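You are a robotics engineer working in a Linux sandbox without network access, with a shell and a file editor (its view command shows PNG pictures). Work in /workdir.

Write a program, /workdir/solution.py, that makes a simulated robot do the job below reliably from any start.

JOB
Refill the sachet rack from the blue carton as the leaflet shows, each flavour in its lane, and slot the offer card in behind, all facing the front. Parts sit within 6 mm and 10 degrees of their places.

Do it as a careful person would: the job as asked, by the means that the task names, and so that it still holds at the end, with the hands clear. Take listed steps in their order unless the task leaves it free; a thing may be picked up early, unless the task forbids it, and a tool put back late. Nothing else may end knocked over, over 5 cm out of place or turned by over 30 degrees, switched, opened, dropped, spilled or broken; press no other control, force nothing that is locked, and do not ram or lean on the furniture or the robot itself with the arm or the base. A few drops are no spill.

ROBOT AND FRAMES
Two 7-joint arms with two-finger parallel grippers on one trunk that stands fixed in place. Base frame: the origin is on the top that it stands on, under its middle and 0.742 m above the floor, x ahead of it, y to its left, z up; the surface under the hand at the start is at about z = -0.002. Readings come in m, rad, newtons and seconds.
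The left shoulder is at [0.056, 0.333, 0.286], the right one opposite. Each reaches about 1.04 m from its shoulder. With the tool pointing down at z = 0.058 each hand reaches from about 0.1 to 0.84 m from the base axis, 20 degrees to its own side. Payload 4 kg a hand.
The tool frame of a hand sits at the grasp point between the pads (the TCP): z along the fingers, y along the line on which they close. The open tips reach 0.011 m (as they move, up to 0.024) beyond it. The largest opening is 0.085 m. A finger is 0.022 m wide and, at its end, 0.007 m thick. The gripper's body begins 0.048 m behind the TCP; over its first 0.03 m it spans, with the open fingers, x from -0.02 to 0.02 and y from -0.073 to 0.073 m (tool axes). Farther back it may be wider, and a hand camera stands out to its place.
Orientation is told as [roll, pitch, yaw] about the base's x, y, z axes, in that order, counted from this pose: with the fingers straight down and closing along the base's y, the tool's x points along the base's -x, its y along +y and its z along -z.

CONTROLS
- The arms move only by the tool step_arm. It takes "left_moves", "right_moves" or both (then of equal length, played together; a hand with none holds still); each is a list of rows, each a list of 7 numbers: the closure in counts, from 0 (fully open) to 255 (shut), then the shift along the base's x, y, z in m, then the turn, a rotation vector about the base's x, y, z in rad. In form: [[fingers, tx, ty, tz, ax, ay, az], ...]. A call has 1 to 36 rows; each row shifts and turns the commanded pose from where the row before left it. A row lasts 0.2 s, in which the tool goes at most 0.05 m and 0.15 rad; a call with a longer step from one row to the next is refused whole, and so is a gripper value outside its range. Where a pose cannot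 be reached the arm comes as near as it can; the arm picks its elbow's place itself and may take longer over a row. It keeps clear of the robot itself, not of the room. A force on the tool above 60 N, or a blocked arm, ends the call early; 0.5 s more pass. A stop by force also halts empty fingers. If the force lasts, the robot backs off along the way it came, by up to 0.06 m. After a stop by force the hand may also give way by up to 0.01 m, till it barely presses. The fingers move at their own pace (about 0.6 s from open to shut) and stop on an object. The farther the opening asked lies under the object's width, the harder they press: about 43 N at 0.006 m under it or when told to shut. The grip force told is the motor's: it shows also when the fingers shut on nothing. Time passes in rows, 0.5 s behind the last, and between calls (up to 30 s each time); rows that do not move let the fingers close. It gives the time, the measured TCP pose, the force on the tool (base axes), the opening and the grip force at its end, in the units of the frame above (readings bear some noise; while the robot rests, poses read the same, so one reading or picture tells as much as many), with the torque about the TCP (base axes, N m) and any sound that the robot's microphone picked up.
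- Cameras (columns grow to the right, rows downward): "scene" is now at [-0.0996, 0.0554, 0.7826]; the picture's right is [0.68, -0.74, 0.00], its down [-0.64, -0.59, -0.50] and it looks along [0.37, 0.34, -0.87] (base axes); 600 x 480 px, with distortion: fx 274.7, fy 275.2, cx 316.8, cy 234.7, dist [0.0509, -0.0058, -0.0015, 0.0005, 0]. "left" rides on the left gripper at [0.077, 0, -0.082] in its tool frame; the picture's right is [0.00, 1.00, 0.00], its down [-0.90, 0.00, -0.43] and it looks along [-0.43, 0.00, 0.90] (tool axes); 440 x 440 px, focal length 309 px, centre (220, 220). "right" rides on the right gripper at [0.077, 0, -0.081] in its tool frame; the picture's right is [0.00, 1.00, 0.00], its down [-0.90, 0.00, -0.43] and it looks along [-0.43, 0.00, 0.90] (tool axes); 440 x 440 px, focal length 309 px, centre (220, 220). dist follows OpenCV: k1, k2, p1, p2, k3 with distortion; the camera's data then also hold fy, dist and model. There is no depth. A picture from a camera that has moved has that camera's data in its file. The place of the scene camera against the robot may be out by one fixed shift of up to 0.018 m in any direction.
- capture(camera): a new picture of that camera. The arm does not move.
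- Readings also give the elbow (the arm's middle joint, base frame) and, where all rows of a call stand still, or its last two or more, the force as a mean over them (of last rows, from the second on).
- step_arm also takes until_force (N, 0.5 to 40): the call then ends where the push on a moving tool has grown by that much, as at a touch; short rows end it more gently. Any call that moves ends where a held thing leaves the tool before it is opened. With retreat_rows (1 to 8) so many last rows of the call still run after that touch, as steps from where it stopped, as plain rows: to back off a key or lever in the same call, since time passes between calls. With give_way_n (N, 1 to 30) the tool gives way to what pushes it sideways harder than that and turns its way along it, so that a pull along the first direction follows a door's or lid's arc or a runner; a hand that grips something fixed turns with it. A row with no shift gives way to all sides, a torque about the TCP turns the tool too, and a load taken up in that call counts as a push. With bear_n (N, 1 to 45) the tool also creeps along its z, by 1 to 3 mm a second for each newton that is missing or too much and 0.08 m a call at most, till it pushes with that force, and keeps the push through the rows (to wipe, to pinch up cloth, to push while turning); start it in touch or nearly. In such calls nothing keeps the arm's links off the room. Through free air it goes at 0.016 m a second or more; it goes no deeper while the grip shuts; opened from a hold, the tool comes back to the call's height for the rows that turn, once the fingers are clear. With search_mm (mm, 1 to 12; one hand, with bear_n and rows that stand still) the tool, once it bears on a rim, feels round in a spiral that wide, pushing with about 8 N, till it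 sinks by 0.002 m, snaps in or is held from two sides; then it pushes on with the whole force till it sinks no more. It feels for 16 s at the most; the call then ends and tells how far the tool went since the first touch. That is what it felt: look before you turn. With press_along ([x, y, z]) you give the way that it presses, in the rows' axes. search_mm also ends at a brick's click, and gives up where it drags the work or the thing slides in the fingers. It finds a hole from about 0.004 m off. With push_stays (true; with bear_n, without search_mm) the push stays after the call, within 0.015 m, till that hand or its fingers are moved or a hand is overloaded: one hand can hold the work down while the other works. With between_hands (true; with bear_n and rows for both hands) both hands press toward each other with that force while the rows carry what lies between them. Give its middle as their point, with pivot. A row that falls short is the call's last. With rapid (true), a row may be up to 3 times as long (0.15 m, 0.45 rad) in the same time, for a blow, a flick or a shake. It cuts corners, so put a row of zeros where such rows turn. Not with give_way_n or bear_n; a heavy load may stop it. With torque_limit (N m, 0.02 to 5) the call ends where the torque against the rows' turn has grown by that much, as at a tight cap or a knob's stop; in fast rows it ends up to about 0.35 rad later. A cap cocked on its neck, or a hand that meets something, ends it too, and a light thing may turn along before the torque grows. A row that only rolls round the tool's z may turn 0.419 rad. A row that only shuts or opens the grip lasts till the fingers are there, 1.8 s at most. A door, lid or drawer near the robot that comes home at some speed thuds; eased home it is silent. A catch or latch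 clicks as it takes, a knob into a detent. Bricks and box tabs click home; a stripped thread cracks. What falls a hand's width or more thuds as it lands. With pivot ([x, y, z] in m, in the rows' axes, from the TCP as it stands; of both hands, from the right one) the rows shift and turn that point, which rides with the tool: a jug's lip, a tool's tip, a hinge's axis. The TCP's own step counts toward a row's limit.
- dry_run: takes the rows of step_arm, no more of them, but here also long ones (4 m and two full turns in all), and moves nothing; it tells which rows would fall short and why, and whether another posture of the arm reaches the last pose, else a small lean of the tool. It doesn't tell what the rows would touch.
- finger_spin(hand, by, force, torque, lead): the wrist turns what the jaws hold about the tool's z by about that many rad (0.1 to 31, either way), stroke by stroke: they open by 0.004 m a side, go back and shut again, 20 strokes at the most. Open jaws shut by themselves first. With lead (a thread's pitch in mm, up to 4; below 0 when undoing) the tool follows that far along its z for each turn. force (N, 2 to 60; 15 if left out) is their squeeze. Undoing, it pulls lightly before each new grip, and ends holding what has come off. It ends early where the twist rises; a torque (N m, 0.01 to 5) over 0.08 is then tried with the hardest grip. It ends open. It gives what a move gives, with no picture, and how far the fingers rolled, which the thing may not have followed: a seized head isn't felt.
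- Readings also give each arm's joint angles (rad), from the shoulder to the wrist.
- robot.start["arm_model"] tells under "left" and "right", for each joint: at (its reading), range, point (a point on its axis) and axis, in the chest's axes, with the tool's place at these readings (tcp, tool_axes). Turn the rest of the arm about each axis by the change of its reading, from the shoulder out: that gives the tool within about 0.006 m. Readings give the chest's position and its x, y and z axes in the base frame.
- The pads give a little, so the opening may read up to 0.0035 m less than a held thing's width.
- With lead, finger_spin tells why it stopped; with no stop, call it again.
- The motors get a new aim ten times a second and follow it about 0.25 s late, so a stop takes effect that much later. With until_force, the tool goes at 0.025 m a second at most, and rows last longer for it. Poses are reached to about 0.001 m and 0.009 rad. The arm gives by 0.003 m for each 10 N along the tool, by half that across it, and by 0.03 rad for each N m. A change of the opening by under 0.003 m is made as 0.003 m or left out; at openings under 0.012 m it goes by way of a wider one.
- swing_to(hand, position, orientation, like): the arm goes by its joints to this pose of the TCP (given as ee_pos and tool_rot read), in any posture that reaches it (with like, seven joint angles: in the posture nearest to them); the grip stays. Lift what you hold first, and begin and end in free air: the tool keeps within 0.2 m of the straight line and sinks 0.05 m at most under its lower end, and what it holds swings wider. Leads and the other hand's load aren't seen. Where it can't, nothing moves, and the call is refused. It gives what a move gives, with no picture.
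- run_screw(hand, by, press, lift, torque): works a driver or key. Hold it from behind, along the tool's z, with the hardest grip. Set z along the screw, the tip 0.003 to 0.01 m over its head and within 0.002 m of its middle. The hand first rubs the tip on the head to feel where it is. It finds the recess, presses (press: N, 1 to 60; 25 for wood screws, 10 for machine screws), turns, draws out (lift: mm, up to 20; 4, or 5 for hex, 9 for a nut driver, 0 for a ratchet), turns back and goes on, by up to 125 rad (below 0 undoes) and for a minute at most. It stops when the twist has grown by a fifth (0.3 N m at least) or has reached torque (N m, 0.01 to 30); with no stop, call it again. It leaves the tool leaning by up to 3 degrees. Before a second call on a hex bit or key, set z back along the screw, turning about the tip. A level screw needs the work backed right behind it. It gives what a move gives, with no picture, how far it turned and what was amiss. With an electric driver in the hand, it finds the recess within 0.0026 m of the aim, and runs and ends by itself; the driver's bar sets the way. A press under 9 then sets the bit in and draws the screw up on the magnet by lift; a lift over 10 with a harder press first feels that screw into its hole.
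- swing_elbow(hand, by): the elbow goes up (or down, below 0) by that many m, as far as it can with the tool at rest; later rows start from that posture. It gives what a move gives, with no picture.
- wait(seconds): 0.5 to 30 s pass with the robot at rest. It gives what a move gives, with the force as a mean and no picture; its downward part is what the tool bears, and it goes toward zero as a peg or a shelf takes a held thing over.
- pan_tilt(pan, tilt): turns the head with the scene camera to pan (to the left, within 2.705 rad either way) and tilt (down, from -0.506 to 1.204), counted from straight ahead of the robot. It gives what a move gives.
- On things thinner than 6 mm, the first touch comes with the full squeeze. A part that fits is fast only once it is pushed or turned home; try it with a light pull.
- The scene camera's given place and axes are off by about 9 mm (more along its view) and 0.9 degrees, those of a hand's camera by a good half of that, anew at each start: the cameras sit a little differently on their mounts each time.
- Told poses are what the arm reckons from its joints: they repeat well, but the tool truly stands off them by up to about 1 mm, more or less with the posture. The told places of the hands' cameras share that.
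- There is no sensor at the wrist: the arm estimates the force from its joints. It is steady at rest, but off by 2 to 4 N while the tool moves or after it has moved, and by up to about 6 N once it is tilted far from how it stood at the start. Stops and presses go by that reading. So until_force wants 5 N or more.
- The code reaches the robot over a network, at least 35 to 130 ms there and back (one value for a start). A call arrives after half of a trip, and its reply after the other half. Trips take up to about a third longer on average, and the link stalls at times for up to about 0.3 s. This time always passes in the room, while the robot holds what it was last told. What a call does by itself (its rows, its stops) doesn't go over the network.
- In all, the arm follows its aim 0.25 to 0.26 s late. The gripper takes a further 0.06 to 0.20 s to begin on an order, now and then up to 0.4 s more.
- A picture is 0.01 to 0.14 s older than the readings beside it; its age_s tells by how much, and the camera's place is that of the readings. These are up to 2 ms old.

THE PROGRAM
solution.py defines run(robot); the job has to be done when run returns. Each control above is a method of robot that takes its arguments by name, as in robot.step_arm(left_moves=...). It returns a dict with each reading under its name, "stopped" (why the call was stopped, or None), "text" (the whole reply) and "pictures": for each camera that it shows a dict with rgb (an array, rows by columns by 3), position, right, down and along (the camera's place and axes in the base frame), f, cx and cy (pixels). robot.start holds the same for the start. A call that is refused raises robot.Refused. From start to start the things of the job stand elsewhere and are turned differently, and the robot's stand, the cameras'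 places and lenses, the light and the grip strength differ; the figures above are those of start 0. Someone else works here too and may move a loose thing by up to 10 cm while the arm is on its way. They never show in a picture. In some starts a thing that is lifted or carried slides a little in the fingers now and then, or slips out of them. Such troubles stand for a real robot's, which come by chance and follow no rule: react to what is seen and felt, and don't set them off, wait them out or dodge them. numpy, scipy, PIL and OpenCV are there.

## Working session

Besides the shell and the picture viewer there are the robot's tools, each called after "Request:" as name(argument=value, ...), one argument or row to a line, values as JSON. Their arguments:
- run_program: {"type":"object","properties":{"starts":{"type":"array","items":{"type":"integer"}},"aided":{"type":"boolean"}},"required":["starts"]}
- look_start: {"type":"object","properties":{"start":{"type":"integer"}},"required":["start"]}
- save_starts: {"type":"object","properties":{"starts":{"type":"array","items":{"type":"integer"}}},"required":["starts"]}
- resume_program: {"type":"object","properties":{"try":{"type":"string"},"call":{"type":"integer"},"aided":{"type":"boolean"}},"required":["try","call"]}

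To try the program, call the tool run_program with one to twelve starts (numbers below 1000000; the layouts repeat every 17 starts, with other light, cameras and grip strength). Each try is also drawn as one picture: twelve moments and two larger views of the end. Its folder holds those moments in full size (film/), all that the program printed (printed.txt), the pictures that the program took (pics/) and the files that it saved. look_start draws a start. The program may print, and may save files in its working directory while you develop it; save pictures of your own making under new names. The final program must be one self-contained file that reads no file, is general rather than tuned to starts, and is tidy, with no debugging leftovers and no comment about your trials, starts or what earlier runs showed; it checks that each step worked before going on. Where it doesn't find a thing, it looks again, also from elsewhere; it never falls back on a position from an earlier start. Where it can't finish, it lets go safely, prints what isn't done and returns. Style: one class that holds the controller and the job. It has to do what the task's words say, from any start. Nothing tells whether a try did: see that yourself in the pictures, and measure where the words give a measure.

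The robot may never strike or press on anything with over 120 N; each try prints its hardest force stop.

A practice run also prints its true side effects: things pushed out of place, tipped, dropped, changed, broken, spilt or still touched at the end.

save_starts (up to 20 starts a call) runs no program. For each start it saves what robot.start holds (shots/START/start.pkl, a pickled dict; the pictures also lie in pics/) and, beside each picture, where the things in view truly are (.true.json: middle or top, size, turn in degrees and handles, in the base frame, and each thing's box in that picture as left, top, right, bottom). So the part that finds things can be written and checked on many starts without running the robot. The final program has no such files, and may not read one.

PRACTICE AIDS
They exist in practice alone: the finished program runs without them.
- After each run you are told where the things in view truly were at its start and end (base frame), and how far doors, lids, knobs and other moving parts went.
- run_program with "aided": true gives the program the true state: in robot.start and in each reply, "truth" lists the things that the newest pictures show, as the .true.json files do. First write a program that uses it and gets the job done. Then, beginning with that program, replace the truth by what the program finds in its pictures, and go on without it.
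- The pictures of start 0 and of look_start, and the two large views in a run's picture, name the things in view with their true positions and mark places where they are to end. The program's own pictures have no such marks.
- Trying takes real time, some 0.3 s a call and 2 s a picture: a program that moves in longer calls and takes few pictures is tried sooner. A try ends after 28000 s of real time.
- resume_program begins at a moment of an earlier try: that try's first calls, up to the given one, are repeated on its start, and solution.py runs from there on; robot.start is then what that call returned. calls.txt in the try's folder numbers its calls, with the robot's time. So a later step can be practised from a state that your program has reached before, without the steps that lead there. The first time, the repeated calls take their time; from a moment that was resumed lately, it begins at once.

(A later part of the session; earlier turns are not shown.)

View /workdir/v/a.png

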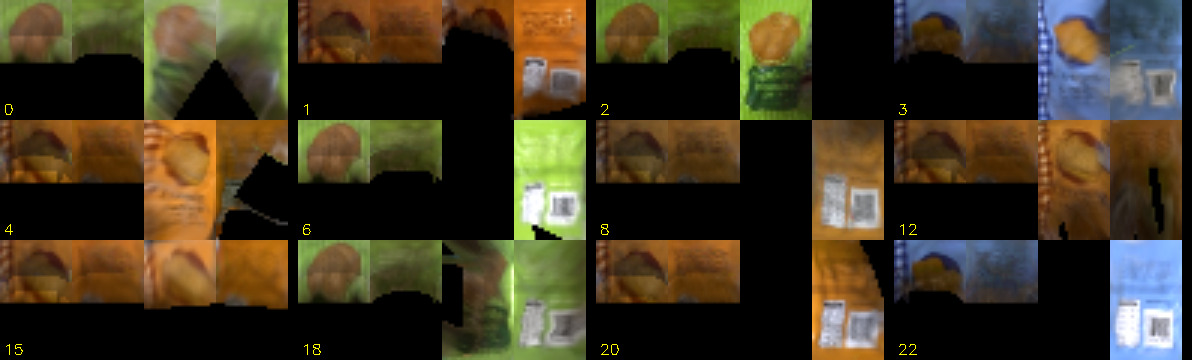

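```bash
cd /workdir && ls && wc -l src/*.py && cat build.sh && cat src/1_head.py src/2_vision.py
```

```text
P.pkl
R.pkl
__pycache__
an4.py
build.sh
dev.py
e1.py
e2.py
e3.py
e4.py
ed.py
explib.py
fitgeo.py
geo.py
kin.py
lib.py
loc.py
mkdata.py
mont.py
ortho.py
ortho2.py
pics
prof.py
runs
sd.py
shots
solution.py
src
src_old1
start0
strays.pkl
summ.py
t1.py
t10.py
t11.py
t12.py
t2.py
t3.py
t4.py
t5.py
t6.py
t7.py
t8.py
t9.py
v
viz.py
x.npy
x_drop.py
  261 src/1_head.py
  262 src/2_vision.py
  151 src/3_ctrl.py
  239 src/4_look.py
   63 src/5_stray.py
  256 src/6_job.py
 1232 total
#!/bin/bash
# build.sh dev [extra.py] | build.sh final
cd /workdir
cat src/*.py dev.py > lib.py
if [ "$1" = final ]; then cat src/*.py | grep -v '# DEV$' > solution.py
elif [ "$1" = dev ]; then cat src/*.py dev.py $2 > solution.py; fi
python3 -m py_compile solution.py lib.py
"""Refill the sachet rack from the blue carton and slot the offer card in behind.

The leaflet asks for the back row, the middle row, the front row and then the card.
Poses are 4 x 4 matrices in the base frame and lengths are in metres. Seen from its
front, a thing's own x runs to the right, its y to the back and its z up. The rack, the
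carton and the card holder have their origin on the counter; sachets and the card in
their middle.
"""
from collections import defaultdict, namedtuple
from contextlib import suppress
from itertools import permutations, product
from types import SimpleNamespace

import cv2
import numpy as np
from numpy.linalg import inv, norm
from scipy.linalg import eigvalsh
from scipy.optimize import least_squares
from scipy.spatial.transform import Rotation


# ---------------------------------------------------------------- geometry

def shift(x=0.0, y=0.0, z=0.0):
    pose = np.eye(4)
    pose[:3, 3] = x, y, z
    return pose


def turn(x=0.0, y=0.0, z=0.0):
    pose = np.eye(4)
    pose[:3, :3] = cv2.Rodrigues(np.array([x, y, z], float))[0]
    return pose


def nudge(six):
    return shift(*six[:3]) @ turn(*six[3:])


def nudges(sixes):
    return np.array([nudge(six) for six in sixes])


def apply(pose, points):
    return np.asarray(points) @ pose[:3, :3].T + pose[:3, 3]


def turn_between(start, end):
    return Rotation.from_matrix(end[:3, :3] @ start[:3, :3].T).as_rotvec()


def at_height(pose, z):
    return shift(z=z - pose[2, 3]) @ pose


def unit(vectors):
    return vectors / (norm(vectors, axis=-1, keepdims=True) + 1e-12)


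def wrap(angle):
    return (angle + np.pi) % (2 * np.pi) - np.pi


def grid(*axes):
    return np.stack(np.meshgrid(*axes, indexing="ij"), -1).reshape(-1, len(axes))


def span(half, count):
    return np.linspace(-half, half, count)


def box(x, y, z):
    """A box as its low and high corner; a single number stands for minus to plus it."""
    return np.array([(-v, v) if np.isscalar(v) else sorted(v) for v in (x, y, z)]).T


def grown(corners, margin):
    return corners + np.array([[-1], [1]]) * margin


def crossing(eye, points, pose, corners):
    """Where the rays from eye (0) to points (1) enter a box; infinite where they miss."""
    to_box = inv(pose)
    start = apply(to_box, eye)
    hits = (corners[:, None] - start) / (apply(to_box, points) - start + 1e-12)
    enter, leave = hits.min(0).max(1), hits.max(0).min(1)
    return np.where((enter < leave) & (leave > 0), enter, np.inf)


def gaps(poses, corners, obstacle_pose, obstacle):
    """For a box at each of many poses, how far it is at least from another; below 0 where they may overlap."""
    def apart(relative, first, second):
        middle = relative[:, :3, :3] @ first.mean(0) + relative[:, :3, 3] - second.mean(0)
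        return (abs(middle) - (abs(relative[:, :3, :3]) @ np.ptp(first, axis=0) + np.ptp(second, axis=0)) / 2).max(1)

    relative = inv(obstacle_pose) @ poses
    return np.maximum(apart(relative, corners, obstacle), apart(inv(relative), obstacle, corners))


def edge_points(start, end, normal_a, normal_b):
    """Samples of the edge between two faces: rows of point, tangent and both normals."""
    start, end = np.array(start, float), np.array(end, float)
    count = max(2, int(norm(end - start) / 0.006))
    along = (np.arange(count)[:, None] + 0.8) / (count + 0.6)
    rest = np.r_[unit(end - start), normal_a, normal_b]
    return np.c_[start + along * (end - start), np.tile(rest, (count, 1))]


def box_edges(corners, foot=True):
    (x0, y0, z0), (x1, y1, z1) = corners
    ring = [(x0, y0), (x1, y0), (x1, y1), (x0, y1), (x0, y0)]
    sides = [(0, -1, 0), (1, 0, 0), (0, 1, 0), (-1, 0, 0)]
    edges = []
    for i, side in enumerate(sides):
        edges.append(edge_points((*ring[i], z1), (*ring[i + 1], z1), side, (0, 0, 1)))
        edges.append(edge_points((*ring[i], z0), (*ring[i], z1), side, sides[i - 1]))
        if foot:
            edges.append(edge_points((*ring[i], z0), (*ring[i + 1], z0), side, (0, 0, -1)))
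    return np.vstack(edges)


def stair_edges(half_width, profile):
    """The outer edges of a (y, z) profile, listed from the front foot over the top."""
    edges = []
    for a, b in zip(profile, profile[1:] + profile[:1]):
        normal = unit(np.array([0, a[1] - b[1], b[0] - a[0]]))
        for x in (-half_width, half_width):
            edges.append(edge_points((x, *a), (x, *b), (np.sign(x), 0, 0), normal))
    for y, z in profile[:2] + profile[-2:]:
        edges.append(edge_points((-half_width, y, z), (half_width, y, z),
                                 (0, np.sign(y), 0), (0, 0, 1 if z else -1)))
    return np.vstack(edges)


# ---------------------------------------------------------------- the things

HALF_TURN = turn(z=np.pi)
FACINGS = (np.eye(4), HALF_TURN)
SACHET = box(0.038, 0.0085, 0.0615)
CRACKER = box(0.03, (-0.011, -0.006), (-0.008, 0.052))      # pictured on each front
UNSEEN_MISMATCH = 0.6
CARD = box(0.09, 0.0015, 0.1)
CARTON = box(0.09, 0.122, (0, 0.062))
HOLDER = box(0.1, 0.035, (0, 0.03))
CARD_SLOT = box(0.095, (0.068, 0.08), (0.07, 0.116))
LABELS = box(0.135, (-0.086, -0.083), (0, 0.032))
POCKET_WALLS = box(0.0435, 0.0125, (-0.0615, -0.0095))       # from a sachet's seat
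COUNTER, WALL = box(2, 2, (-1, 0)), box(2, (0.42, 1), 1)     # from the rack, as is the next
LEAFLET_ZONE = box((-0.3, 0.4), (0.2, 0.5), (0, 0.27))
STEPS = [(-0.0835, 0.03), (-0.035, 0.05), (0.011, 0.07)]
RACK_PROFILE = [(-0.0835, 0), (-0.0835, 0.03), (-0.035, 0.03), (-0.035, 0.05),
                (0.011, 0.05), (0.011, 0.07), (0.0835, 0.07), (0.0835, 0)]
LANES = (-0.087, 0.0, 0.087)

# A place where something stands upright: in which thing, where in it, and how deep.
Socket = namedtuple("Socket", "thing x y floor depth")
POCKETS = [Socket("rack", x, y, floor, 0.052)       # in the order of filling
           for y, floor in ((0.034, 0.07), (-0.012, 0.05), (-0.058, 0.03)) for x in LANES[::-1]]
SLOTS = [Socket("carton", x, y, 0.004, 0.051)
         for x in (0.043, -0.043) for y in (0.1, 0.06, 0.02, -0.02, -0.06, -0.1)]
CARD_REST = Socket("holder", 0.0, 0.0, 0.006, 0.024)
CARD_PLACE = Socket("rack", 0.0, 0.074, 0.07, 0.046)

# What stands in a socket: "card" or a flavour, and its pose from the proper seat there.
Item = namedtuple("Item", "kind offset")
HUES = {"lime": (58, 110), "corn": (8, 40), "sea salt": (175, 240), "plum": (-52, 8)}

# "ink" weighs red, green and blue so that the thing stands out from what is behind it.
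MODELS = {
    "rack": SimpleNamespace(
        solids=[box(0.135, (y, 0.0835), (0, z)) for y, z in STEPS] + [CARD_SLOT],
        edges=np.vstack([stair_edges(0.135, RACK_PROFILE), box_edges(CARD_SLOT, foot=False)]),
        ink=(-0.5, -0.3, -0.2), outline=(0.135, 0.0835, 0.05)),
    "carton": SimpleNamespace(
        solids=[CARTON], edges=box_edges(CARTON),
        ink=(-1.2, 0.0, 0.3), outline=(0.09, 0.122, 0.06)),
    "holder": SimpleNamespace(
        solids=[HOLDER], edges=box_edges(HOLDER),
        ink=(1.0, 0.0, -1.0), outline=(0.1, 0.035, 0.03)),
    "card": SimpleNamespace(solids=[CARD], edges=box_edges(CARD), ink=None),
}


def shape(kind):
    return CARD if kind == "card" else SACHET


def describe(target):
    if target == CARD_PLACE:
        return "the offer card"
    row, lane = divmod(POCKETS.index(target), len(LANES))
    return f"the {('right', 'middle', 'left')[lane]} sachet of the {('back', 'middle', 'front')[row]} row"


def sockets_for(kind):
    return [CARD_REST, CARD_PLACE] if kind == "card" else SLOTS + POCKETS


# ---------------------------------------------------------------- the robot

DOWN = np.diag([-1.0, 1.0, -1.0, 1.0])
UPPER_ARM, FOREARM, WRIST_TO_TCP = 0.421, 0.314, 0.31
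REACH = (0.25, 0.727)
WRIST_BEND, WRIST_ROLL, ELBOW_DRIFT = 1.88, 3.2, 0.6
ROWS_PER_CALL, ROW_TURN = 36, 0.13
FULLY_OPEN = 0.0852
JAWS_CLEAR, JAWS_ON_SACHET, JAWS_ON_EDGES = 0.029, 0.0095, 0.071
GRIP_DEPTH = 0.041
TOUCH_FORCE = 7.0
OVERVIEW = (0, 0.07, 0.38)
SACHET_RETRIES = [(x, 0) for x in (0, 0.006, -0.008, 0.009, -0.012, 0.003, -0.003)] + [(0, 0.007), (0, -0.007)]
CARD_RETRIES = [(x, y) for x in (0, 0.0035, -0.0035) for y in (0, 0.0025, -0.0025)] + [(0.007, 0), (-0.007, 0)]


def fingertip(width):
    """How far the fingertips reach beyond the TCP at this opening."""
    return np.sqrt(0.0571 ** 2 - (width / 2 - 0.005) ** 2) - 0.0325


def hand_boxes(width):
    """The wrist, the camera, the gripper's body, the fingers and their links, in the tool frame."""
    tip, half = fingertip(width), width / 2
    boxes = [box(0.05, 0.05, (-0.36, -0.16)), box(0.04, 0.045, (-0.16, -0.085)),
             box((0.02, 0.105), 0.03, (-0.135, -0.083)), box(0.02, 0.045 + width / 3, (-0.085, -0.048))]
    for side in (-1, 1):
        for x, out, low, high in ((0.011, 0.0075, 0.038, 0.0), (0.014, 0.014, 0.038, 0.02),
                                  (0.02, 0.024, 0.052, 0.038), (0.02, 0.033, 0.075, 0.052)):
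            boxes.append(box(x, (side * half, side * (half + out)), (tip - low, tip - high)))
    return boxes


def top_grip(corners, lean):
    """The tool's pose in a flat thing's frame when it pinches the top edge."""
    return shift(z=corners[1, 2] - GRIP_DEPTH + 0.02 * abs(lean)) @ turn(y=lean) @ DOWN @ shift(z=-fingertip(0))


def all_round_grips():
    """Pinches on a sachet from every side, by its faces and by its long edges: poses, opening, closing."""
    angles = np.arange(24) * np.pi / 12
    by_faces = [shift(x, 0, z) @ turn(y=angle)
                for x, z, angle in product((0, -0.022, 0.022), (0, -0.025, 0.025), angles)]
    by_edges = [shift(z=z) @ turn(x=angle) @ turn(z=np.pi / 2) @ shift(z=depth)
                for z, angle, depth in product((0.03, 0.01), angles, (0.005, 0))]
    for tips, opening, closing in ((by_faces, 0.034, JAWS_ON_SACHET), (by_edges, FULLY_OPEN, JAWS_ON_EDGES)):
        grips = [tip @ facing @ shift(z=-fingertip(closing)) for tip in tips for facing in FACINGS]
        yield np.array(grips), opening, closing


def clearance(poses, width, obstacles):
    """For each of many tool poses, the least gap between the hand and the obstacles."""
    return np.min([gaps(poses, part, *obstacle) for part in hand_boxes(width) for obstacle in obstacles], axis=0)


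def tilt_and_spin(pose):
    """A tool orientation as a spin about the vertical, followed by a tilt."""
    axis = np.cross([0, 0, -1], pose[:3, 2])
    tilt = unit(axis) * np.arctan2(norm(axis), -pose[2, 2])
    level = turn(*-tilt) @ pose @ DOWN
    return tilt, np.arctan2(level[1, 0], level[0, 0])


# ---------------------------------------------------------------- pictures

def balanced(rgb):
    """The picture scaled so that the pale counter comes out neutral and near 1."""
    rgb = np.asarray(rgb, np.float32)
    pixels = rgb[::4, ::4].reshape(-1, 3) + 1
    floor = pixels.min(1)
    pale = pixels[(floor >= np.percentile(floor, 78)) & (floor <= np.percentile(floor, 97))]
    return cv2.GaussianBlur(rgb / np.median(pale, axis=0), (0, 0), 0.6)


def hsv(rgb):
    rgb = np.asarray(rgb, np.float32)
    return np.moveaxis(cv2.cvtColor(rgb.reshape(-1, 1, 3), cv2.COLOR_RGB2HSV).reshape(rgb.shape), -1, 0)


def hue_within(hue, low, high):
    return (hue - low) % 360 < high - low


def has_flavour(rgb, flavour):
    hue, saturation, value = hsv(rgb)
    return hue_within(hue, *HUES[flavour]) & (saturation > 0.17) & (value > 0.15)


def covered(rgb):
    """From 0 where the pale counter shows to 1 where something dark or coloured does."""
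    return np.clip((0.62 - 2.5 * rgb.min(-1) + 1.5 * rgb.max(-1)) / 0.3, 0, 1)


def looks_like(rgb, name):
    hue, saturation, value = hsv(cv2.GaussianBlur(rgb, (0, 0), 1.0))
    if name == "rack":
        return (value < 0.62) & (saturation * value < 0.1)
    if name == "carton":
        return (saturation > 0.3) & ~hue_within(hue, 110, 190)
    return hue_within(hue, 10, 58) & (saturation > 0.25) & (value > 0.25)


def project(view, points, camera=None):
    """Pixel columns and rows of points; far outside the picture for those behind it."""
    camera = view.camera if camera is None else camera
    local = (np.asarray(points) - camera[:3, 3]) @ camera[:3, :3]
    flat = local[..., :2] / np.maximum(local[..., 2:], 1e-3)
    r2 = np.minimum((flat ** 2).sum(-1, keepdims=True), 4)
    return flat * (1 + view.dist[0] * r2 + view.dist[1] * r2 ** 2) * view.focal + view.centre


def in_frame(view, pixels, border=4):
    return ((pixels >= border) & (pixels < np.array(view.rgb.shape[1::-1]) - border)).all(-1)


def sample(image, pixels):
    """The image's values at an array of (column, row) positions."""
    flat = np.clip(pixels, -1e4, 1e4).astype(np.float32).reshape(-1, 2)
    padded = np.resize(flat, (len(flat) // 512 + 1, 512, 2))
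    values = cv2.remap(image, padded, None, cv2.INTER_LINEAR)
    return values.reshape(-1, *image.shape[2:])[:len(flat)].reshape(pixels.shape[:-1] + image.shape[2:])


def in_sight(view, points, solids):
    """Which points lie in the picture with no solid and no part of the hand before them."""
    seen = in_frame(view, project(view, points))
    for pose, corners in [*solids, *view.hand]:
        seen &= crossing(view.camera[:3, 3], points, pose, corners) >= 1
    return seen


def outline(view, model, pose, others):
    """The model's visible outline: own points, their pixels and the inward normals there."""
    eye = view.camera[:3, 3]
    points, tangents, normals_a, normals_b = np.split(model.edges, 4, axis=1)
    to_eye = apply(inv(pose), eye) - points
    sees_a, sees_b = (to_eye * normals_a).sum(1) > 0, (to_eye * normals_b).sum(1) > 0
    world = apply(pose, points)
    own = np.min([crossing(eye, world, pose, grown(s, -4e-4)) for s in model.solids], axis=0)
    keep = (sees_a | sees_b) & (own >= 1) if model.ink is None else (sees_a != sees_b) & np.isinf(own)
    keep &= in_sight(view, world, others)
    points, pixels = points[keep], project(view, world[keep])
    along = unit(project(view, apply(pose, points + 1e-3 * tangents[keep])) - pixels)
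    across = along[:, ::-1] * (-1, 1)
    inside = project(view, apply(pose, points - 1e-3 * (normals_a + normals_b)[keep])) - pixels
    return points, pixels, across * np.sign((across * inside).sum(1, keepdims=True))


def match_edges(view, model, pose, others, reach):
    """For each outline point, the picture's strongest fitting edge within reach pixels."""
    points, pixels, across = outline(view, model, pose, others)
    steps = np.arange(-reach - 1.5, reach + 1.51, 0.5)
    spots = pixels[:, None] + steps[:, None] * across[:, None]
    along = (across[:, ::-1] * (-1, 1))[:, None]
    colours = np.mean([sample(view.rgb, spots + k * along) for k in (-2, -1, 0, 1, 2)], axis=0)
    change = colours[:, 4:] + colours[:, 3:-1] - colours[:, 1:-3] - colours[:, :-4]
    strength = norm(change, axis=2) * 0.7 if model.ink is None else change @ model.ink
    peak = strength.argmax(1)
    inner = np.clip(peak, 1, strength.shape[1] - 2)
    before, best, after = (strength[np.arange(len(inner)), inner + k] for k in (-1, 0, 1))
    offset = steps[2:-2][inner] + 0.25 * (before - after) / np.minimum(before - 2 * best + after, -1e-6)
    return SimpleNamespace(points=points, pixels=pixels + offset[:, None] * across, across=across,
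                           found=(peak == inner) & (best > 0.13))


def misfit(view, matches, pose, camera=None):
    """How many pixels each outline point lies off its matched edge."""
    return ((project(view, apply(pose, matches.points), camera) - matches.pixels) * matches.across).sum(1)


def best_offset(view, model, pose, others, mask, offsets):
    """Of the pose's nudges in offsets, the one that lays the outline best on a mask's border."""
    points, _, across = outline(view, model, pose, others)
    if not len(points):
        return pose
    smooth = cv2.GaussianBlur(mask.astype(np.float32), (0, 0), 1.0)
    dx, dy = cv2.Sobel(smooth, cv2.CV_32F, 1, 0), cv2.Sobel(smooth, cv2.CV_32F, 0, 1)
    turned = np.einsum("kij,nj->kni", Rotation.from_rotvec(offsets[:, 3:]).as_matrix(), points)
    pixels = project(view, apply(pose, turned + offsets[:, None, :3]))
    sectors = np.round(np.arctan2(across[:, 1], across[:, 0]) * 8 / np.pi) % 16
    score = np.zeros(len(offsets))
    for sector in np.unique(sectors):
        rise = dx * float(np.cos(sector * np.pi / 8)) + dy * float(np.sin(sector * np.pi / 8))
        score += sample(cv2.GaussianBlur(np.maximum(rise, 0), (0, 0), 1.5), pixels[:, sectors == sector]).sum(1)
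    return pose @ nudge(offsets[score.argmax()])


def fit_pose(views, model, pose, others, freedom, reaches=(5, 3, 2)):
    """The pose laid on the pictures' edges; freedom is how far each of its six parts may be off."""
    freedom = np.array(freedom, float)
    amount = np.zeros(6)
    for reach in reaches:
        matched = [match_edges(view, model, pose @ nudge(amount * freedom), others, reach) for view in views]

        def residuals(trial):
            moved = pose @ nudge(trial * freedom)
            return np.concatenate([trial] + [misfit(v, m, moved)[m.found] for v, m in zip(views, matched)])

        amount = least_squares(residuals, amount, loss="soft_l1", f_scale=reach / 6, max_nfev=12).x
    return pose @ nudge(amount * freedom)


def support(view, model, pose, others):
    """The share of the outline that lies on edges, in all and in its weaker direction."""
    matches = match_edges(view, model, pose, others, 2.5)
    good = matches.found & (abs(misfit(view, matches, pose)) < 1.3)
    found, possible = (normals.T @ normals for normals in (matches.across[good], matches.across))
    return SimpleNamespace(share=good.sum() / max(len(good), 20), weaker_count=eigvalsh(found)[0],
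                           weaker_share=eigvalsh(found + np.eye(2), possible + np.eye(2))[0])


def likely_poses(view, name, counter, shoulder, count=3):
    """Rough poses within the arm's reach where a patch has the thing's colour and footprint."""
    cell = 0.008
    half_x, half_y, height = MODELS[name].outline
    ticks = np.arange(-0.85, 0.85, cell)
    ground = grid(ticks + shoulder[0], ticks + shoulder[1], [counter + height])
    patch = sample(looks_like(view.rgb, name).astype(np.float32), project(view, ground)) - 0.5
    plan = (patch * in_sight(view, ground, [])).reshape(len(ticks), -1).astype(np.float32)
    yaws = np.radians(np.arange(0, 180, 6))
    scores = []
    for yaw in yaws:
        local = abs(apply(turn(z=-yaw), grid(span(25 * cell, 51), span(25 * cell, 51), [0])))
        beyond = np.maximum(local[:, 0] - half_x, local[:, 1] - half_y)
        inside, rim = beyond < 0, (beyond > 0.008) & (beyond < 0.035)
        scores.append(cv2.filter2D(plan, -1, (inside / inside.sum() - rim / rim.sum()).reshape(51, 51)))
    best, best_yaw = np.max(scores, axis=0).ravel(), yaws[np.argmax(scores, axis=0).ravel()]
    best[norm((ground - shoulder)[:, :2], axis=1) > 0.75] = 0
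    poses = []
    while len(poses) < count and best.max() > 0.35:
        spot = ground[best.argmax()]
        poses.append(shift(spot[0], spot[1], counter) @ turn(z=best_yaw[best.argmax()]))
        best[norm(ground - spot, axis=1) < 0.05] = 0
    return poses


def face_points(side, flat, corners=SACHET):
    """Points on the front (side -1) or back (side 1), which bulge; flat holds x and z, 1 at the edge."""
    return np.c_[flat[:, 0], side * np.prod(1 - flat ** 4, axis=1), flat[:, 1]] * corners[1]


def face_colours(views, pose, others, corners=SACHET):
    """For each view that shows enough of it, the colours on the front's upper part, masked where hidden."""
    points = apply(pose, face_points(-1, grid(span(0.84, 24), np.linspace(0.39, 0.9, 12)), corners))
    colours = [np.ma.array(sample(view.rgb, project(view, points)),
                           mask=np.repeat(~in_sight(view, points, others), 3)) for view in views
               if unit(points.mean(0) - view.camera[:3, 3]) @ pose[:3, 1] > 0.25]
    return [seen for seen in colours if seen[:, 0].count() > 50]


def visible(*colours):
    return np.vstack([seen.compressed().reshape(-1, 3) for seen in colours])


def flavour_share(colours, flavour):
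    return has_flavour(visible(*colours), flavour).mean()


def print_contrast(colours):
    """High on a sachet's front, which pictures a cracker, and low on its plain back."""
    return np.mean([np.ma.log((seen[:, 0] + 0.03) / (seen[:, 1] + 0.03)).std() for seen in colours])


def print_pattern(colours):
    """What several pictures of a face have in common, whatever the light on it."""
    logs = np.ma.log(np.ma.stack(colours) + 0.05)
    logs -= 0.6 * logs.mean(2, keepdims=True)
    return np.ma.median(logs - logs.mean(2, keepdims=True).mean(1, keepdims=True), axis=0)


def sachet_evidence(view, flavour, solids, lookalikes):
    """Per pixel: how much its colour speaks for a stray sachet, and how far off the known things are."""
    hue, saturation, value = hsv(view.rgb)
    baked = hue_within(hue, 8, 58) & (saturation > 0.6) & (value > 0.2)
    own = has_flavour(view.rgb, flavour) & (baked if flavour == "corn" else saturation * value > 0.08)
    disc = cv2.getStructuringElement(cv2.MORPH_ELLIPSE, (25, 25))
    enclosed = cv2.morphologyEx(own.astype(np.uint8), cv2.MORPH_CLOSE, disc) > 0
    pixels = grid(*(np.arange(0.5, size, 2) for size in own.shape))[:, ::-1]
    rays = apply(view.camera, unit(np.c_[(pixels - view.centre) / view.focal, np.ones(len(pixels))]))

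    def distance(boxes):
        nearest = np.min([crossing(view.camera[:3, 3], rays, *solid) for solid in boxes], axis=0)
        halved = np.minimum(nearest, 9).reshape(len(own) // 2, -1)
        return cv2.resize(halved, own.shape[::-1], interpolation=cv2.INTER_NEAREST)

    depth = distance(solids + view.hand)
    explained = distance(lookalikes) < np.minimum(depth + 0.005, 9)
    vote = np.select([own & ~explained, own, enclosed, baked], [1, 0, -0.15, -0.4], -1)
    return np.dstack([vote, depth]).astype(np.float32)


def votes(view, evidence, points):
    vote, depth = np.moveaxis(sample(evidence, project(view, points)), -1, 0)
    return vote * (norm(points - view.camera[:3, 3], axis=-1) < depth)


def fit_stray(views, evidence, seeds, counter):
    """The pose, searched from the seed points, in which a sachet covers most evidence; and that score."""
    random = np.random.default_rng(0)
    flat = 2 * ((np.arange(144)[:, None] + 0.5) * (89 / 144, 1 / 144) % 1) - 1
    surface, along_x, along_z = (np.vstack([face_points(side, flat + step) for side in (-1, 1)])
                                 for step in ((0, 0), (1e-4, 0), (0, 1e-4)))
    areas = np.cross(along_z - surface, along_x - surface) * np.sign(surface[:, 1:2])
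    areas /= abs(areas[:, 1]).sum() / 2

    def scores(poses, strictness):
        points = surface @ poses[:, :3, :3].transpose(0, 2, 1) + poses[:, None, :3, 3]
        total = -20 * np.maximum(counter - 0.002 - points[..., 2].min(1), 0)
        for view, seen in zip(views, evidence):
            facing = np.einsum("ki,kij->kj", unit(view.camera[:3, 3] - poses[:, :3, 3]), poses[:, :3, :3]) @ areas.T
            vote = votes(view, seen, points)
            total += (np.maximum(facing, 0) * np.maximum(vote, strictness * vote)).sum(1) / len(views)
        return total

    poses = nudges(np.c_[random.choice(seeds, 4000), Rotation.from_quat(random.normal(size=(4000, 4))).as_rotvec()])
    best = scores(poses, 0.3)
    for spread in np.geomspace(1, 0.05, 20):
        kept = poses[np.argsort(-best)[:int(50 * spread)]]
        noise = random.normal(size=(800 // len(kept), 6)) * spread * (0.012, 0.008, 0.012, 0.2, 0.4, 0.3)
        trials = kept[:, None] @ nudges(np.vstack([np.zeros(6), noise]))
        score = scores(trials.reshape(-1, 4, 4), 1 - 0.7 * spread).reshape(len(kept), -1)
        poses, best = trials[np.arange(len(kept)), score.argmax(1)], score.max(1)
    return poses[best.argmax()], best.max()
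```

```bash
cd /workdir && cat src/3_ctrl.py src/4_look.py
```

```text
class RackFiller:
    """Drives the arms and does the job. A step that cannot be done raises RuntimeError."""

    def __init__(self, robot):
        self.robot = robot
        self.reading = robot.start
        self.aim = {hand: self.tool(hand) for hand in ("left", "right")}
        self.jaws = {"left": FULLY_OPEN, "right": FULLY_OPEN}
        self.shoulder = {}
        for hand, arm in robot.start["arm_model"].items():
            self.shoulder[hand] = np.add(robot.start["chest position"], [*arm["point"][0][:2], arm["point"][1][2]])
        self.mount = np.eye(4)      # the left camera's true place, from its told one
        self.counter = 0.0
        self.things = {}            # name: pose
        self.lanes = {}             # a lane's x: its flavour
        self.prints = {}            # flavour: the patterns on its front and back
        self.standing = {}          # socket: item
        self.held = None            # the item in the left hand, with its pose in the tool frame

    # ------------------------------------------------------------ moving

    def tool(self, hand="left"):
        pose = shift(*self.reading[f"{hand}_ee_pos"])
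        pose[:3, :3] = Rotation.from_euler("xyz", self.reading[f"{hand}_tool_rot"]).as_matrix()
        return pose @ DOWN

    def posture(self, pose, hand="left"):
        """Shoulder-to-wrist distance, wrist bend and wrist roll with the elbow up."""
        to_wrist = pose[:3, 3] - WRIST_TO_TCP * pose[:3, 2] - self.shoulder[hand]
        distance, line = norm(to_wrist), unit(to_wrist)
        along = min((UPPER_ARM ** 2 - FOREARM ** 2 + distance ** 2) / (2 * distance), UPPER_ARM)
        elbow = along * line + np.sqrt(UPPER_ARM ** 2 - along ** 2) * unit([0, 0, 1] - line[2] * line)
        forearm = unit(to_wrist - elbow)
        hinge = np.cross(forearm, pose[:3, 2])
        roll = np.arctan2(-hinge @ pose[:3, 0], -hinge @ pose[:3, 1])
        return distance, np.arccos(np.clip(forearm @ pose[:3, 2], -1, 1)), roll if hand == "left" else -roll

    def reach_margin(self, pose, hand="left"):
        """How far inside the arm's range a tool pose lies."""
        distance, bend, _ = self.posture(pose, hand)
        return min(distance - REACH[0], REACH[1] - distance, 0.1 * (WRIST_BEND - bend))

    def path(self, goals, hand, step):
        """Poses through the goals, a row apart, with the wrist rolling the way it has room for."""
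        poses = [self.aim[hand]]
        roll = self.reading[f"{hand}_joint angles"][6]
        for goal in goals:
            start = poses[-1]
            (tilt, spin), (end_tilt, end_spin) = tilt_and_spin(start), tilt_and_spin(goal)
            way, short = goal[:3, 3] - start[:3, 3], wrap(end_spin - spin)
            if np.allclose(start, goal, atol=1e-5):
                continue
            options = []
            for sweep in (short, short - np.copysign(2 * np.pi, short)):
                count = int(max(norm(way) / step, (abs(sweep) + norm(end_tilt - tilt)) / ROW_TURN)) + 1
                leg = [shift(*start[:3, 3] + t * way) @ turn(*tilt + t * (end_tilt - tilt))
                       @ turn(z=spin + t * sweep) @ DOWN for t in np.arange(1, count + 1) / count]
                end_roll = np.unwrap([roll] + [self.posture(pose, hand)[2] for pose in leg])[-1]
                options.append((max(abs(end_roll) - WRIST_ROLL, 0) + 0.04 * abs(sweep), end_roll, leg))
            _, roll, leg = min(options, key=lambda option: option[0])
            poses += leg
        return poses

    def rows(self, poses, hand):
        counts = int(round(255 * (1 - self.jaws[hand] / FULLY_OPEN)))
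        return [[counts, *(b[:3, 3] - a[:3, 3]).tolist(), *turn_between(a, b).tolist()]
                for a, b in zip(poses, poses[1:])]

    def can_follow(self, *goals, hand="left"):
        poses = self.path(goals, hand, 0.04)
        stride = len(poses) // (ROWS_PER_CALL - len(goals)) + 1
        kept = [pose for i, pose in enumerate(poses)
                if i % stride == 0 or any(np.allclose(pose, goal, atol=1e-6) for goal in goals)]
        try:
            reply = self.robot.dry_run(**{f"{hand}_moves": self.rows(kept, hand)})
        except self.robot.Refused:
            return False
        return "every row is in reach" in reply["text"]

    def move(self, *goals, hand="left", step=0.04, **options):
        """Move through the goals; tells whether the tool got to the last one."""
        poses = self.path(goals, hand, step)
        poses.append(poses[-1])
        for first in range(0, len(poses) - 1, ROWS_PER_CALL):
            part = poses[first:first + ROWS_PER_CALL + 1]
            self.reading = self.robot.step_arm(**{f"{hand}_moves": self.rows(part, hand)}, **options)
            here = self.tool(hand)
            twist = turn_between(here, part[-1])
            on_course = norm(twist) < 0.025 and "measured" not in (self.reading["stopped"] or "")
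            # The wrist sticks a little, so its aim is mostly the pose asked and not the pose read.
            self.aim[hand] = here.copy()
            self.aim[hand][:3, :3] = turn(*twist * (0.75 if on_course else 0))[:3, :3] @ here[:3, :3]
            if self.reading["stopped"] or not on_course or norm(here[:3, 3] - part[-1][:3, 3]) > 0.006:
                self.log("short", np.round(part[-1][:3, 3] - here[:3, 3], 3), np.round(twist, 2), self.reading[f"{hand}_joint angles"], "" if self.reading["stopped"] else [t for t in self.reading["text"].splitlines() if not t.startswith(("left", "right", "time", "chest", "head", "truth"))])  # DEV
                return False
        return True

    def set_jaws(self, width, hand="left"):
        self.jaws[hand] = width
        self.reading = self.robot.step_arm(**{f"{hand}_moves": self.rows([self.aim[hand]] * 3, hand)})

    def grips(self, hand="left"):
        """Whether something keeps the jaws from closing to the opening asked."""
        return (self.reading[f"{hand}_grasp_force"] > 1.5
                and self.reading[f"{hand}_gripper_width"] > max(self.jaws[hand], 0.0012))

    def rise(self, height):
        """Straight up to a height over the counter, drawing in where the arm is at full stretch."""
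        if self.aim["left"][2, 3] < self.counter + height - 0.002:
            self.move(self.drawn_in(at_height(self.aim["left"], self.counter + height)))

    def drawn_in(self, pose):
        inward = unit((self.shoulder["left"] - pose[:3, 3]) * (1, 1, 0))
        for _ in range(30):
            if self.posture(pose)[0] < REACH[1]:
                break
            pose = shift(*0.01 * inward) @ pose
        return pose

    def travel(self, goal):
        """Take the empty left hand to a pose, over everything on the counter and round its shoulder."""
        level = self.counter + (0.32 if CARD_PLACE in self.standing else 0.25)
        start, end = (self.drawn_in(at_height(pose, max(pose[2, 3], level))) for pose in (self.aim["left"], goal))
        offset, way = (start[:3, 3] - self.shoulder["left"])[:2], (end - start)[:2, 3]
        nearest = offset + np.clip(-offset @ way / (way @ way + 1e-9), 0, 1) * way
        if norm(nearest) < 0.12:
            start = [start, shift(*0.2 * unit(nearest) - offset) @ start]
        self.move(*np.reshape(start, (-1, 4, 4)), end, goal)
        if self.unwind():
            self.move(goal)

    def unwind(self):
        """The elbow drifts sideways till a joint is at its stop: bring it back up, with the tool in place."""
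        joints, pose = self.reading["left_joint angles"], self.aim["left"]
        if abs(joints[2]) < ELBOW_DRIFT:
            return False
        to_wrist = pose[:3, 3] - WRIST_TO_TCP * pose[:3, 2] - self.shoulder["left"]
        like = [-float(np.arctan2(to_wrist[1], to_wrist[0])), 0.4, 0.0, joints[3], 0.0, abs(joints[5]), joints[6]]
        with suppress(self.robot.Refused):
            self.reading = self.robot.swing_to(
                hand="left", position=pose[:3, 3].tolist(), like=like,
                orientation=Rotation.from_matrix((pose @ DOWN)[:3, :3]).as_euler("xyz").tolist())
        self.log("unwind", joints, self.reading["left_joint angles"], np.round(self.tool()[:3, 3] - self.aim["left"][:3, 3], 4), np.round(turn_between(self.tool(), pose), 3), self.reading["left_gripper_width"])  # DEV
        return True

    def park_right_arm(self):
        """Draw the right hand up and back towards its shoulder, out of the left arm's way."""
        outward = unit((self.tool("right")[:3, 3] - self.shoulder["right"]) * (1, 1, 0))
        self.right_rest = at_height(shift(*self.shoulder["right"] + 0.29 * outward) @ DOWN, 0.42)
        self.move(at_height(self.aim["right"], 0.42), self.right_rest, hand="right")

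    # ------------------------------------------------------------ looking

    def look(self, camera="left"):
        picture = self.robot.capture(camera=camera)["pictures"][camera]
        told = shift(*picture["position"])
        told[:3, :3] = np.column_stack([picture[axis] for axis in ("right", "down", "along")])
        hand = []
        if camera == "left":
            hand = [(self.tool(), grown(part, 0.004)) for part in hand_boxes(self.reading["left_gripper_width"])]
            if self.held:
                hand.append((self.tool() @ self.held.offset, grown(shape(self.held.kind), 0.003)))
        return SimpleNamespace(
            rgb=balanced(picture["rgb"]), told=told, camera=told @ self.mount if camera == "left" else told,
            focal=np.array([picture["f"], picture.get("fy", picture["f"])]), hand=hand,
            centre=np.array([picture["cx"], picture["cy"]]) - 0.5, dist=picture.get("dist", (0, 0)))

    def look_from(self, thing, place, spin=0.0, roll=0.0, pitch=0.0):
        """A picture with the TCP at a place in a thing's frame, swung about the thing into reach."""
        pose = thing @ shift(*place) @ turn(x=roll) @ turn(y=pitch) @ turn(z=spin) @ DOWN
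        pivot = shift(*apply(thing, [0, 0, 0.1]))
        inward = np.cross(unit((pivot[:3, 3] - self.shoulder["left"]) * (1, 1, 0)), [0, 0, 1])
        for _ in range(20):
            distance, bend, _ = self.posture(pose)
            if distance < REACH[1] - 0.01 and bend < WRIST_BEND - 0.05:
                break
            pose = pivot @ turn(*0.03 * inward) @ inv(pivot) @ pose
        self.travel(pose)
        return self.look()

    def seat(self, socket):
        """The pose of an item that stands properly in a socket."""
        corners = CARD if socket in sockets_for("card") else SACHET
        return self.things[socket.thing] @ shift(socket.x, socket.y, socket.floor + corners[1, 2])

    def pose_in(self, socket):
        return self.seat(socket) @ self.standing[socket].offset

    def solids(self, but=None):
        """Pose and box of all that is known to stand on the counter, but one thing or one socket's item."""
        return ([(pose, solid) for name, pose in self.things.items() if name != but for solid in MODELS[name].solids]
                + [(self.pose_in(socket), shape(item.kind)) for socket, item in self.standing.items() if socket != but])

    def cover(self, name, pose):
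        """What may hide the outline of a thing at this pose, including what may stand in it."""
        known, self.things = self.things, {**self.things, name: pose}
        solids = self.solids(but=name)
        if name == "carton" and not self.standing:
            solids += [(self.seat(slot), SACHET) for slot in SLOTS]
        if name == "holder":
            solids.append((self.seat(CARD_REST), grown(CARD, 0.003)))
        self.things = known
        return solids

    def snap(self, view, name, guess):
        """A rough pose laid on one picture's edges, with the share of its outline found there."""
        model, pose = MODELS[name], guess
        mask = looks_like(view.rgb, name) if name == "holder" else covered(view.rgb)
        for reach, swing, rise in ((0.03, 0.16, [0]), (0.009, 0.04, span(0.016, 5))):
            offsets = grid(span(reach, 11), span(reach, 11), rise, [0], [0], span(swing, 9 if len(rise) == 1 else 5))
            pose = best_offset(view, model, pose, self.cover(name, pose), mask, offsets)
        others = self.cover(name, pose)
        pose = fit_pose([view], model, pose, others, (0.01, 0.01, 0.01, 0.004, 0.004, 0.05), (3, 2))
        found = support(view, model, pose, others)
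        level = shift(*pose[:3, 3]) @ turn(z=np.arctan2(pose[1, 0], pose[0, 0]))
        return level, found.share if found.weaker_count > 3 else 0.0

    def spot(self, view, name):
        """Search a picture for a thing and note its pose if it is there."""
        guesses = likely_poses(view, name, self.counter, self.shoulder["left"])
        if name == "rack":
            guesses += [guess @ HALF_TURN for guess in guesses]
        pose, share = max((self.snap(view, name, guess) for guess in guesses),
                          key=lambda found: found[1], default=(None, 0.0))
        self.log("spot", name, round(share, 2), self.check(name, pose) if share else "")  # DEV
        if share > 0.62:
            if name != "rack" and pose[:3, 0] @ self.things["rack"][:3, 0] < 0:
                pose = pose @ HALF_TURN
            self.things[name] = at_height(pose, self.counter)
        return share > 0.62

    def search_views(self, likely):
        """Pictures from over the likely poses, from the head, then from a fan round the shoulder."""
        for pose in likely:
            yield self.look_from(pose, OVERVIEW)
        yield self.look("scene")
        for radius, bearing in product((0.42, 0.27), np.radians([20, -10, 50, -40, 80, -65])):
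            place = self.shoulder["left"] + radius * np.array([np.cos(bearing), np.sin(bearing), 0])
            self.travel(at_height(shift(*place), 0.42) @ turn(z=bearing + np.pi) @ turn(y=0.35) @ DOWN)
            yield self.look()

    def find(self, name, *likely):
        """Find a thing and make sure of it in a second picture from above, which it returns."""
        for view in self.search_views(likely):
            if self.spot(view, name):
                first = self.things[name]
                view = self.look_from(first, OVERVIEW)
                if self.spot(view, name) and norm((self.things[name] - first)[:3, 3]) < 0.1:
                    return view
        raise RuntimeError(f"the {name} is nowhere to be seen")

    def carton_views(self):
        return [self.look_from(self.things["carton"], *vantage) for vantage in (
            ((0.04, 0.17, 0.26), 0, -0.45, 0.2), ((0, 0.1, 0.27), 0, -0.3),
            ((0, -0.1, 0.27), 0, 0.3), ((0.04, -0.17, 0.26), 0, 0.45, 0.2))]

    def front_view(self):
        return self.look_from(self.things["rack"], (-0.06, -0.12, 0.27), np.pi / 2, 0.3)

    def survey(self):
        """Find carton and rack, calibrate the hand camera on them and read labels and sachets."""
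        for _ in range(3):
            overviews = [self.find("rack"), self.find("carton", self.things["rack"] @ shift(x=-0.25))]
            of_carton = self.carton_views()
            of_rack = [self.front_view()] + [self.look_from(self.things["rack"], *vantage) for vantage in (
                ((-0.14, -0.03, 0.28),), ((-0.02, 0, 0.25),), ((-0.06, 0.07, 0.29), -np.pi / 2, -0.2),
                ((0.02, 0, 0.27), -2.8))]
            if (self.calibrate(overviews + of_carton + of_rack)
                    and self.read_lanes(of_rack[0]) and self.read_stock(of_carton)):
                return
        raise RuntimeError("the carton and the rack cannot be made out")

    def calibrate(self, views):
        """Solve for the camera's mounting, the counter's height and the poses of rack and carton."""
        names = ("rack", "carton")
        snapped = [(name, view, *self.snap(view, name, self.things[name])) for name, view in product(names, views)]
        shots = [(name, view) for name, view, _, share in snapped if share > 0.6]
        starts = [pose for _, _, pose, share in snapped if share > 0.6]
        scale = np.r_[[0.006] * 3, [0.012] * 3, 0.01, [0.02, 0.02, 0.05] * 2]

        def unpack(amount):
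            values = amount * scale
            return nudge(values[:6]), {name: self.things[name] @ shift(x, y, values[6]) @ turn(z=yaw)
                                       for name, (x, y, yaw) in zip(names, values[7:].reshape(2, 3))}

        def residuals(amount):
            mount, poses = unpack(amount)
            return np.concatenate([amount] + [misfit(view, matches, poses[name], view.told @ mount)[matches.found]
                                              for (name, view), matches in zip(shots, matched)])

        solution = np.zeros(len(scale))
        for reach, tolerance in ((3, 1.0), (3, 0.5), (2, 0.3)):
            matched = [match_edges(view, MODELS[name], pose, self.cover(name, pose), reach)
                       for (name, view), pose in zip(shots, starts)]
            solution = least_squares(residuals, solution, loss="soft_l1", f_scale=tolerance, max_nfev=30).x
            mount, poses = unpack(solution)
            starts = [poses[name] for name, _ in shots]
            for view in views:
                view.camera = view.told @ mount
        agreeing = [name for name, view in shots
                    if support(view, MODELS[name], poses[name], self.cover(name, poses[name])).share > 0.55]
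        self.log("calibrated", np.round(solution[:7], 1), len(shots), [agreeing.count(n) for n in names], self.check("rack", poses["rack"]), self.check("carton", poses["carton"]))  # DEV
        if min(agreeing.count(name) for name in names) < 5 or abs(solution[:6]).max() > 4:
            return False
        self.mount, self.counter = mount, poses["rack"][2, 3]
        self.things.update(poses)
        return True

    def read_lanes(self, view):
        """The lanes' flavours, from the labels on the rack's front."""
        labels = [sample(view.rgb, project(view, apply(
            self.things["rack"], grid(x + span(0.033, 12), [STEPS[0][0]], [0.008, 0.015, 0.022])))) for x in LANES]
        shares = {order: [has_flavour(label, flavour).mean() for label, flavour in zip(labels, order)]
                  for order in permutations(HUES, len(LANES))}
        order = max(shares, key=lambda order: sum(shares[order]))
        self.log("lanes", order, np.round(shares[order], 2))  # DEV
        self.lanes = dict(zip(LANES, order))
        return min(shares[order]) > 0.25

    def read_stock(self, views):
        """Note what stands in the carton; tells whether it is enough for the rack."""
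        self.standing = {}
        fronts, backs = defaultdict(list), defaultdict(list)
        for slot in SLOTS:
            others = [(self.seat(other), box(0.04, 0.005, 0.063)) for other in SLOTS if other != slot]
            faces = [face_colours(views, self.seat(slot) @ facing, others) for facing in FACINGS]
            if not all(faces):
                continue
            back, front = sorted(faces, key=print_contrast)
            flavour = max(HUES, key=lambda flavour: flavour_share(back, flavour))
            self.log("sachet", flavour, round(flavour_share(back, flavour), 2), round(flavour_share(front, flavour), 2), round(print_contrast(front) / print_contrast(back), 2), self.check_loose(self.seat(slot)))  # DEV
            if flavour_share(back, flavour) > 0.5 and flavour_share(front, flavour) > 0.15:
                self.standing[slot] = Item(flavour, np.eye(4) if front is faces[0] else HALF_TURN)
                fronts[flavour] += front
                backs[flavour] += back
        self.prints = {flavour: (print_pattern(fronts[flavour]), print_pattern(backs[flavour])) for flavour in fronts}
        flavours = [item.kind for item in self.standing.values()]
        return all(flavours.count(flavour) >= len(POCKETS) // len(LANES) for flavour in self.lanes.values())

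    def views_round(self, pose):
        """Three pictures from above a pose, high enough to clear the card if it stands there."""
        return [self.look_from(pose, *vantage) for vantage in (
            ((0, 0.09, 0.3), -1.0), ((0, 0.04, 0.3), 0, -0.15), ((0, -0.015, 0.3),))]

    def locate(self, name, likely):
        """Find a thing and measure its pose with the calibrated camera; returns the pictures used."""
        self.find(name, likely)
        rough = self.things[name]
        views = self.views_round(rough)
        self.things[name] = fit_pose(views, MODELS[name], rough, self.cover(name, rough), (0.005, 0.005, 0, 0, 0, 0.03))
        self.log("located", name, self.check(name, self.things[name]))  # DEV
        return views

    def still_there(self, name, view):
        """Whether a picture shows a thing's outline where it was."""
        model, others = MODELS[name], self.cover(name, self.things[name])
        pose = fit_pose([view], model, self.things[name], others, (0.001, 0.001, 0, 0, 0, 0.0005), (4, 2))
        found = support(view, model, pose, others)
        self.log("track" if found.weaker_share > 0.3 else "EVENT track", name, round(found.share, 2), round(found.weaker_share, 2), np.round(apply(inv(self.things[name]), pose[:3, 3]) * 1e3, 1), self.check(name, pose))  # DEV
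        return found.weaker_share > 0.3

    def read_card(self, socket, views):
        """Note how the card stands in a socket and which way it faces, if the pictures show it there."""
        self.standing.pop(socket, None)
        model, others = MODELS["card"], self.solids()
        foot = shift(z=CARD[0, 2])
        fits = [fit_pose(views, model, self.seat(socket) @ foot @ turn(x=lean) @ inv(foot), others,
                         (0.003, 0.001, 0.001, 0.01, 0.003, 0.01), reaches)
                for lean, reaches in product(span(0.045, 7), ((6, 3, 2), (2, 2)))]
        pose, share = max(((pose, np.mean([support(view, model, pose, others).share for view in views]))
                           for pose in fits), key=lambda fit: fit[1])
        rear = face_colours(views, pose @ HALF_TURN, others, CARD)
        self.log("card", self.check_loose(pose), [round(support(v, model, pose, others).share, 2) for v in views], np.round(np.mean(hsv(visible(*rear)), axis=1), 2) if rear else "", np.round(apply(inv(self.seat(socket)), pose[:3, 3]) * 1e3, 1))  # DEV
        if rear and share > 0.5:
            printed = hsv(visible(*rear))[1].mean() > 0.4
            self.standing[socket] = Item("card", inv(self.seat(socket)) @ (pose @ HALF_TURN if printed else pose))

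    def find_card(self):
        likely = self.things.get("holder", self.things["rack"] @ shift(x=0.25))
        self.read_card(CARD_REST, self.locate("holder", likely))

    def sachet_stands(self, socket, flavour):
        """Whether a sachet of this flavour is seen to stand at its full depth in a socket."""
        thing = self.things[socket.thing]
        spin = np.pi if self.aim["left"][:3, 0] @ thing[:3, 0] > 0 else 0.0
        view = self.look_from(thing, (socket.x, socket.y + 0.08, 0.28), spin, -0.3)
        back, above = (face_colours([view], shift(z=z) @ self.seat(socket) @ HALF_TURN, self.solids(but=socket)) for z in (0, 0.05))
        self.log("placed", self.check_loose(self.seat(socket)), [round(flavour_share(f, flavour), 2) for f in (back, above) if f], round(print_contrast(back), 2) if back else "")  # DEV
        return bool(back) and flavour_share(back, flavour) > 0.5
```

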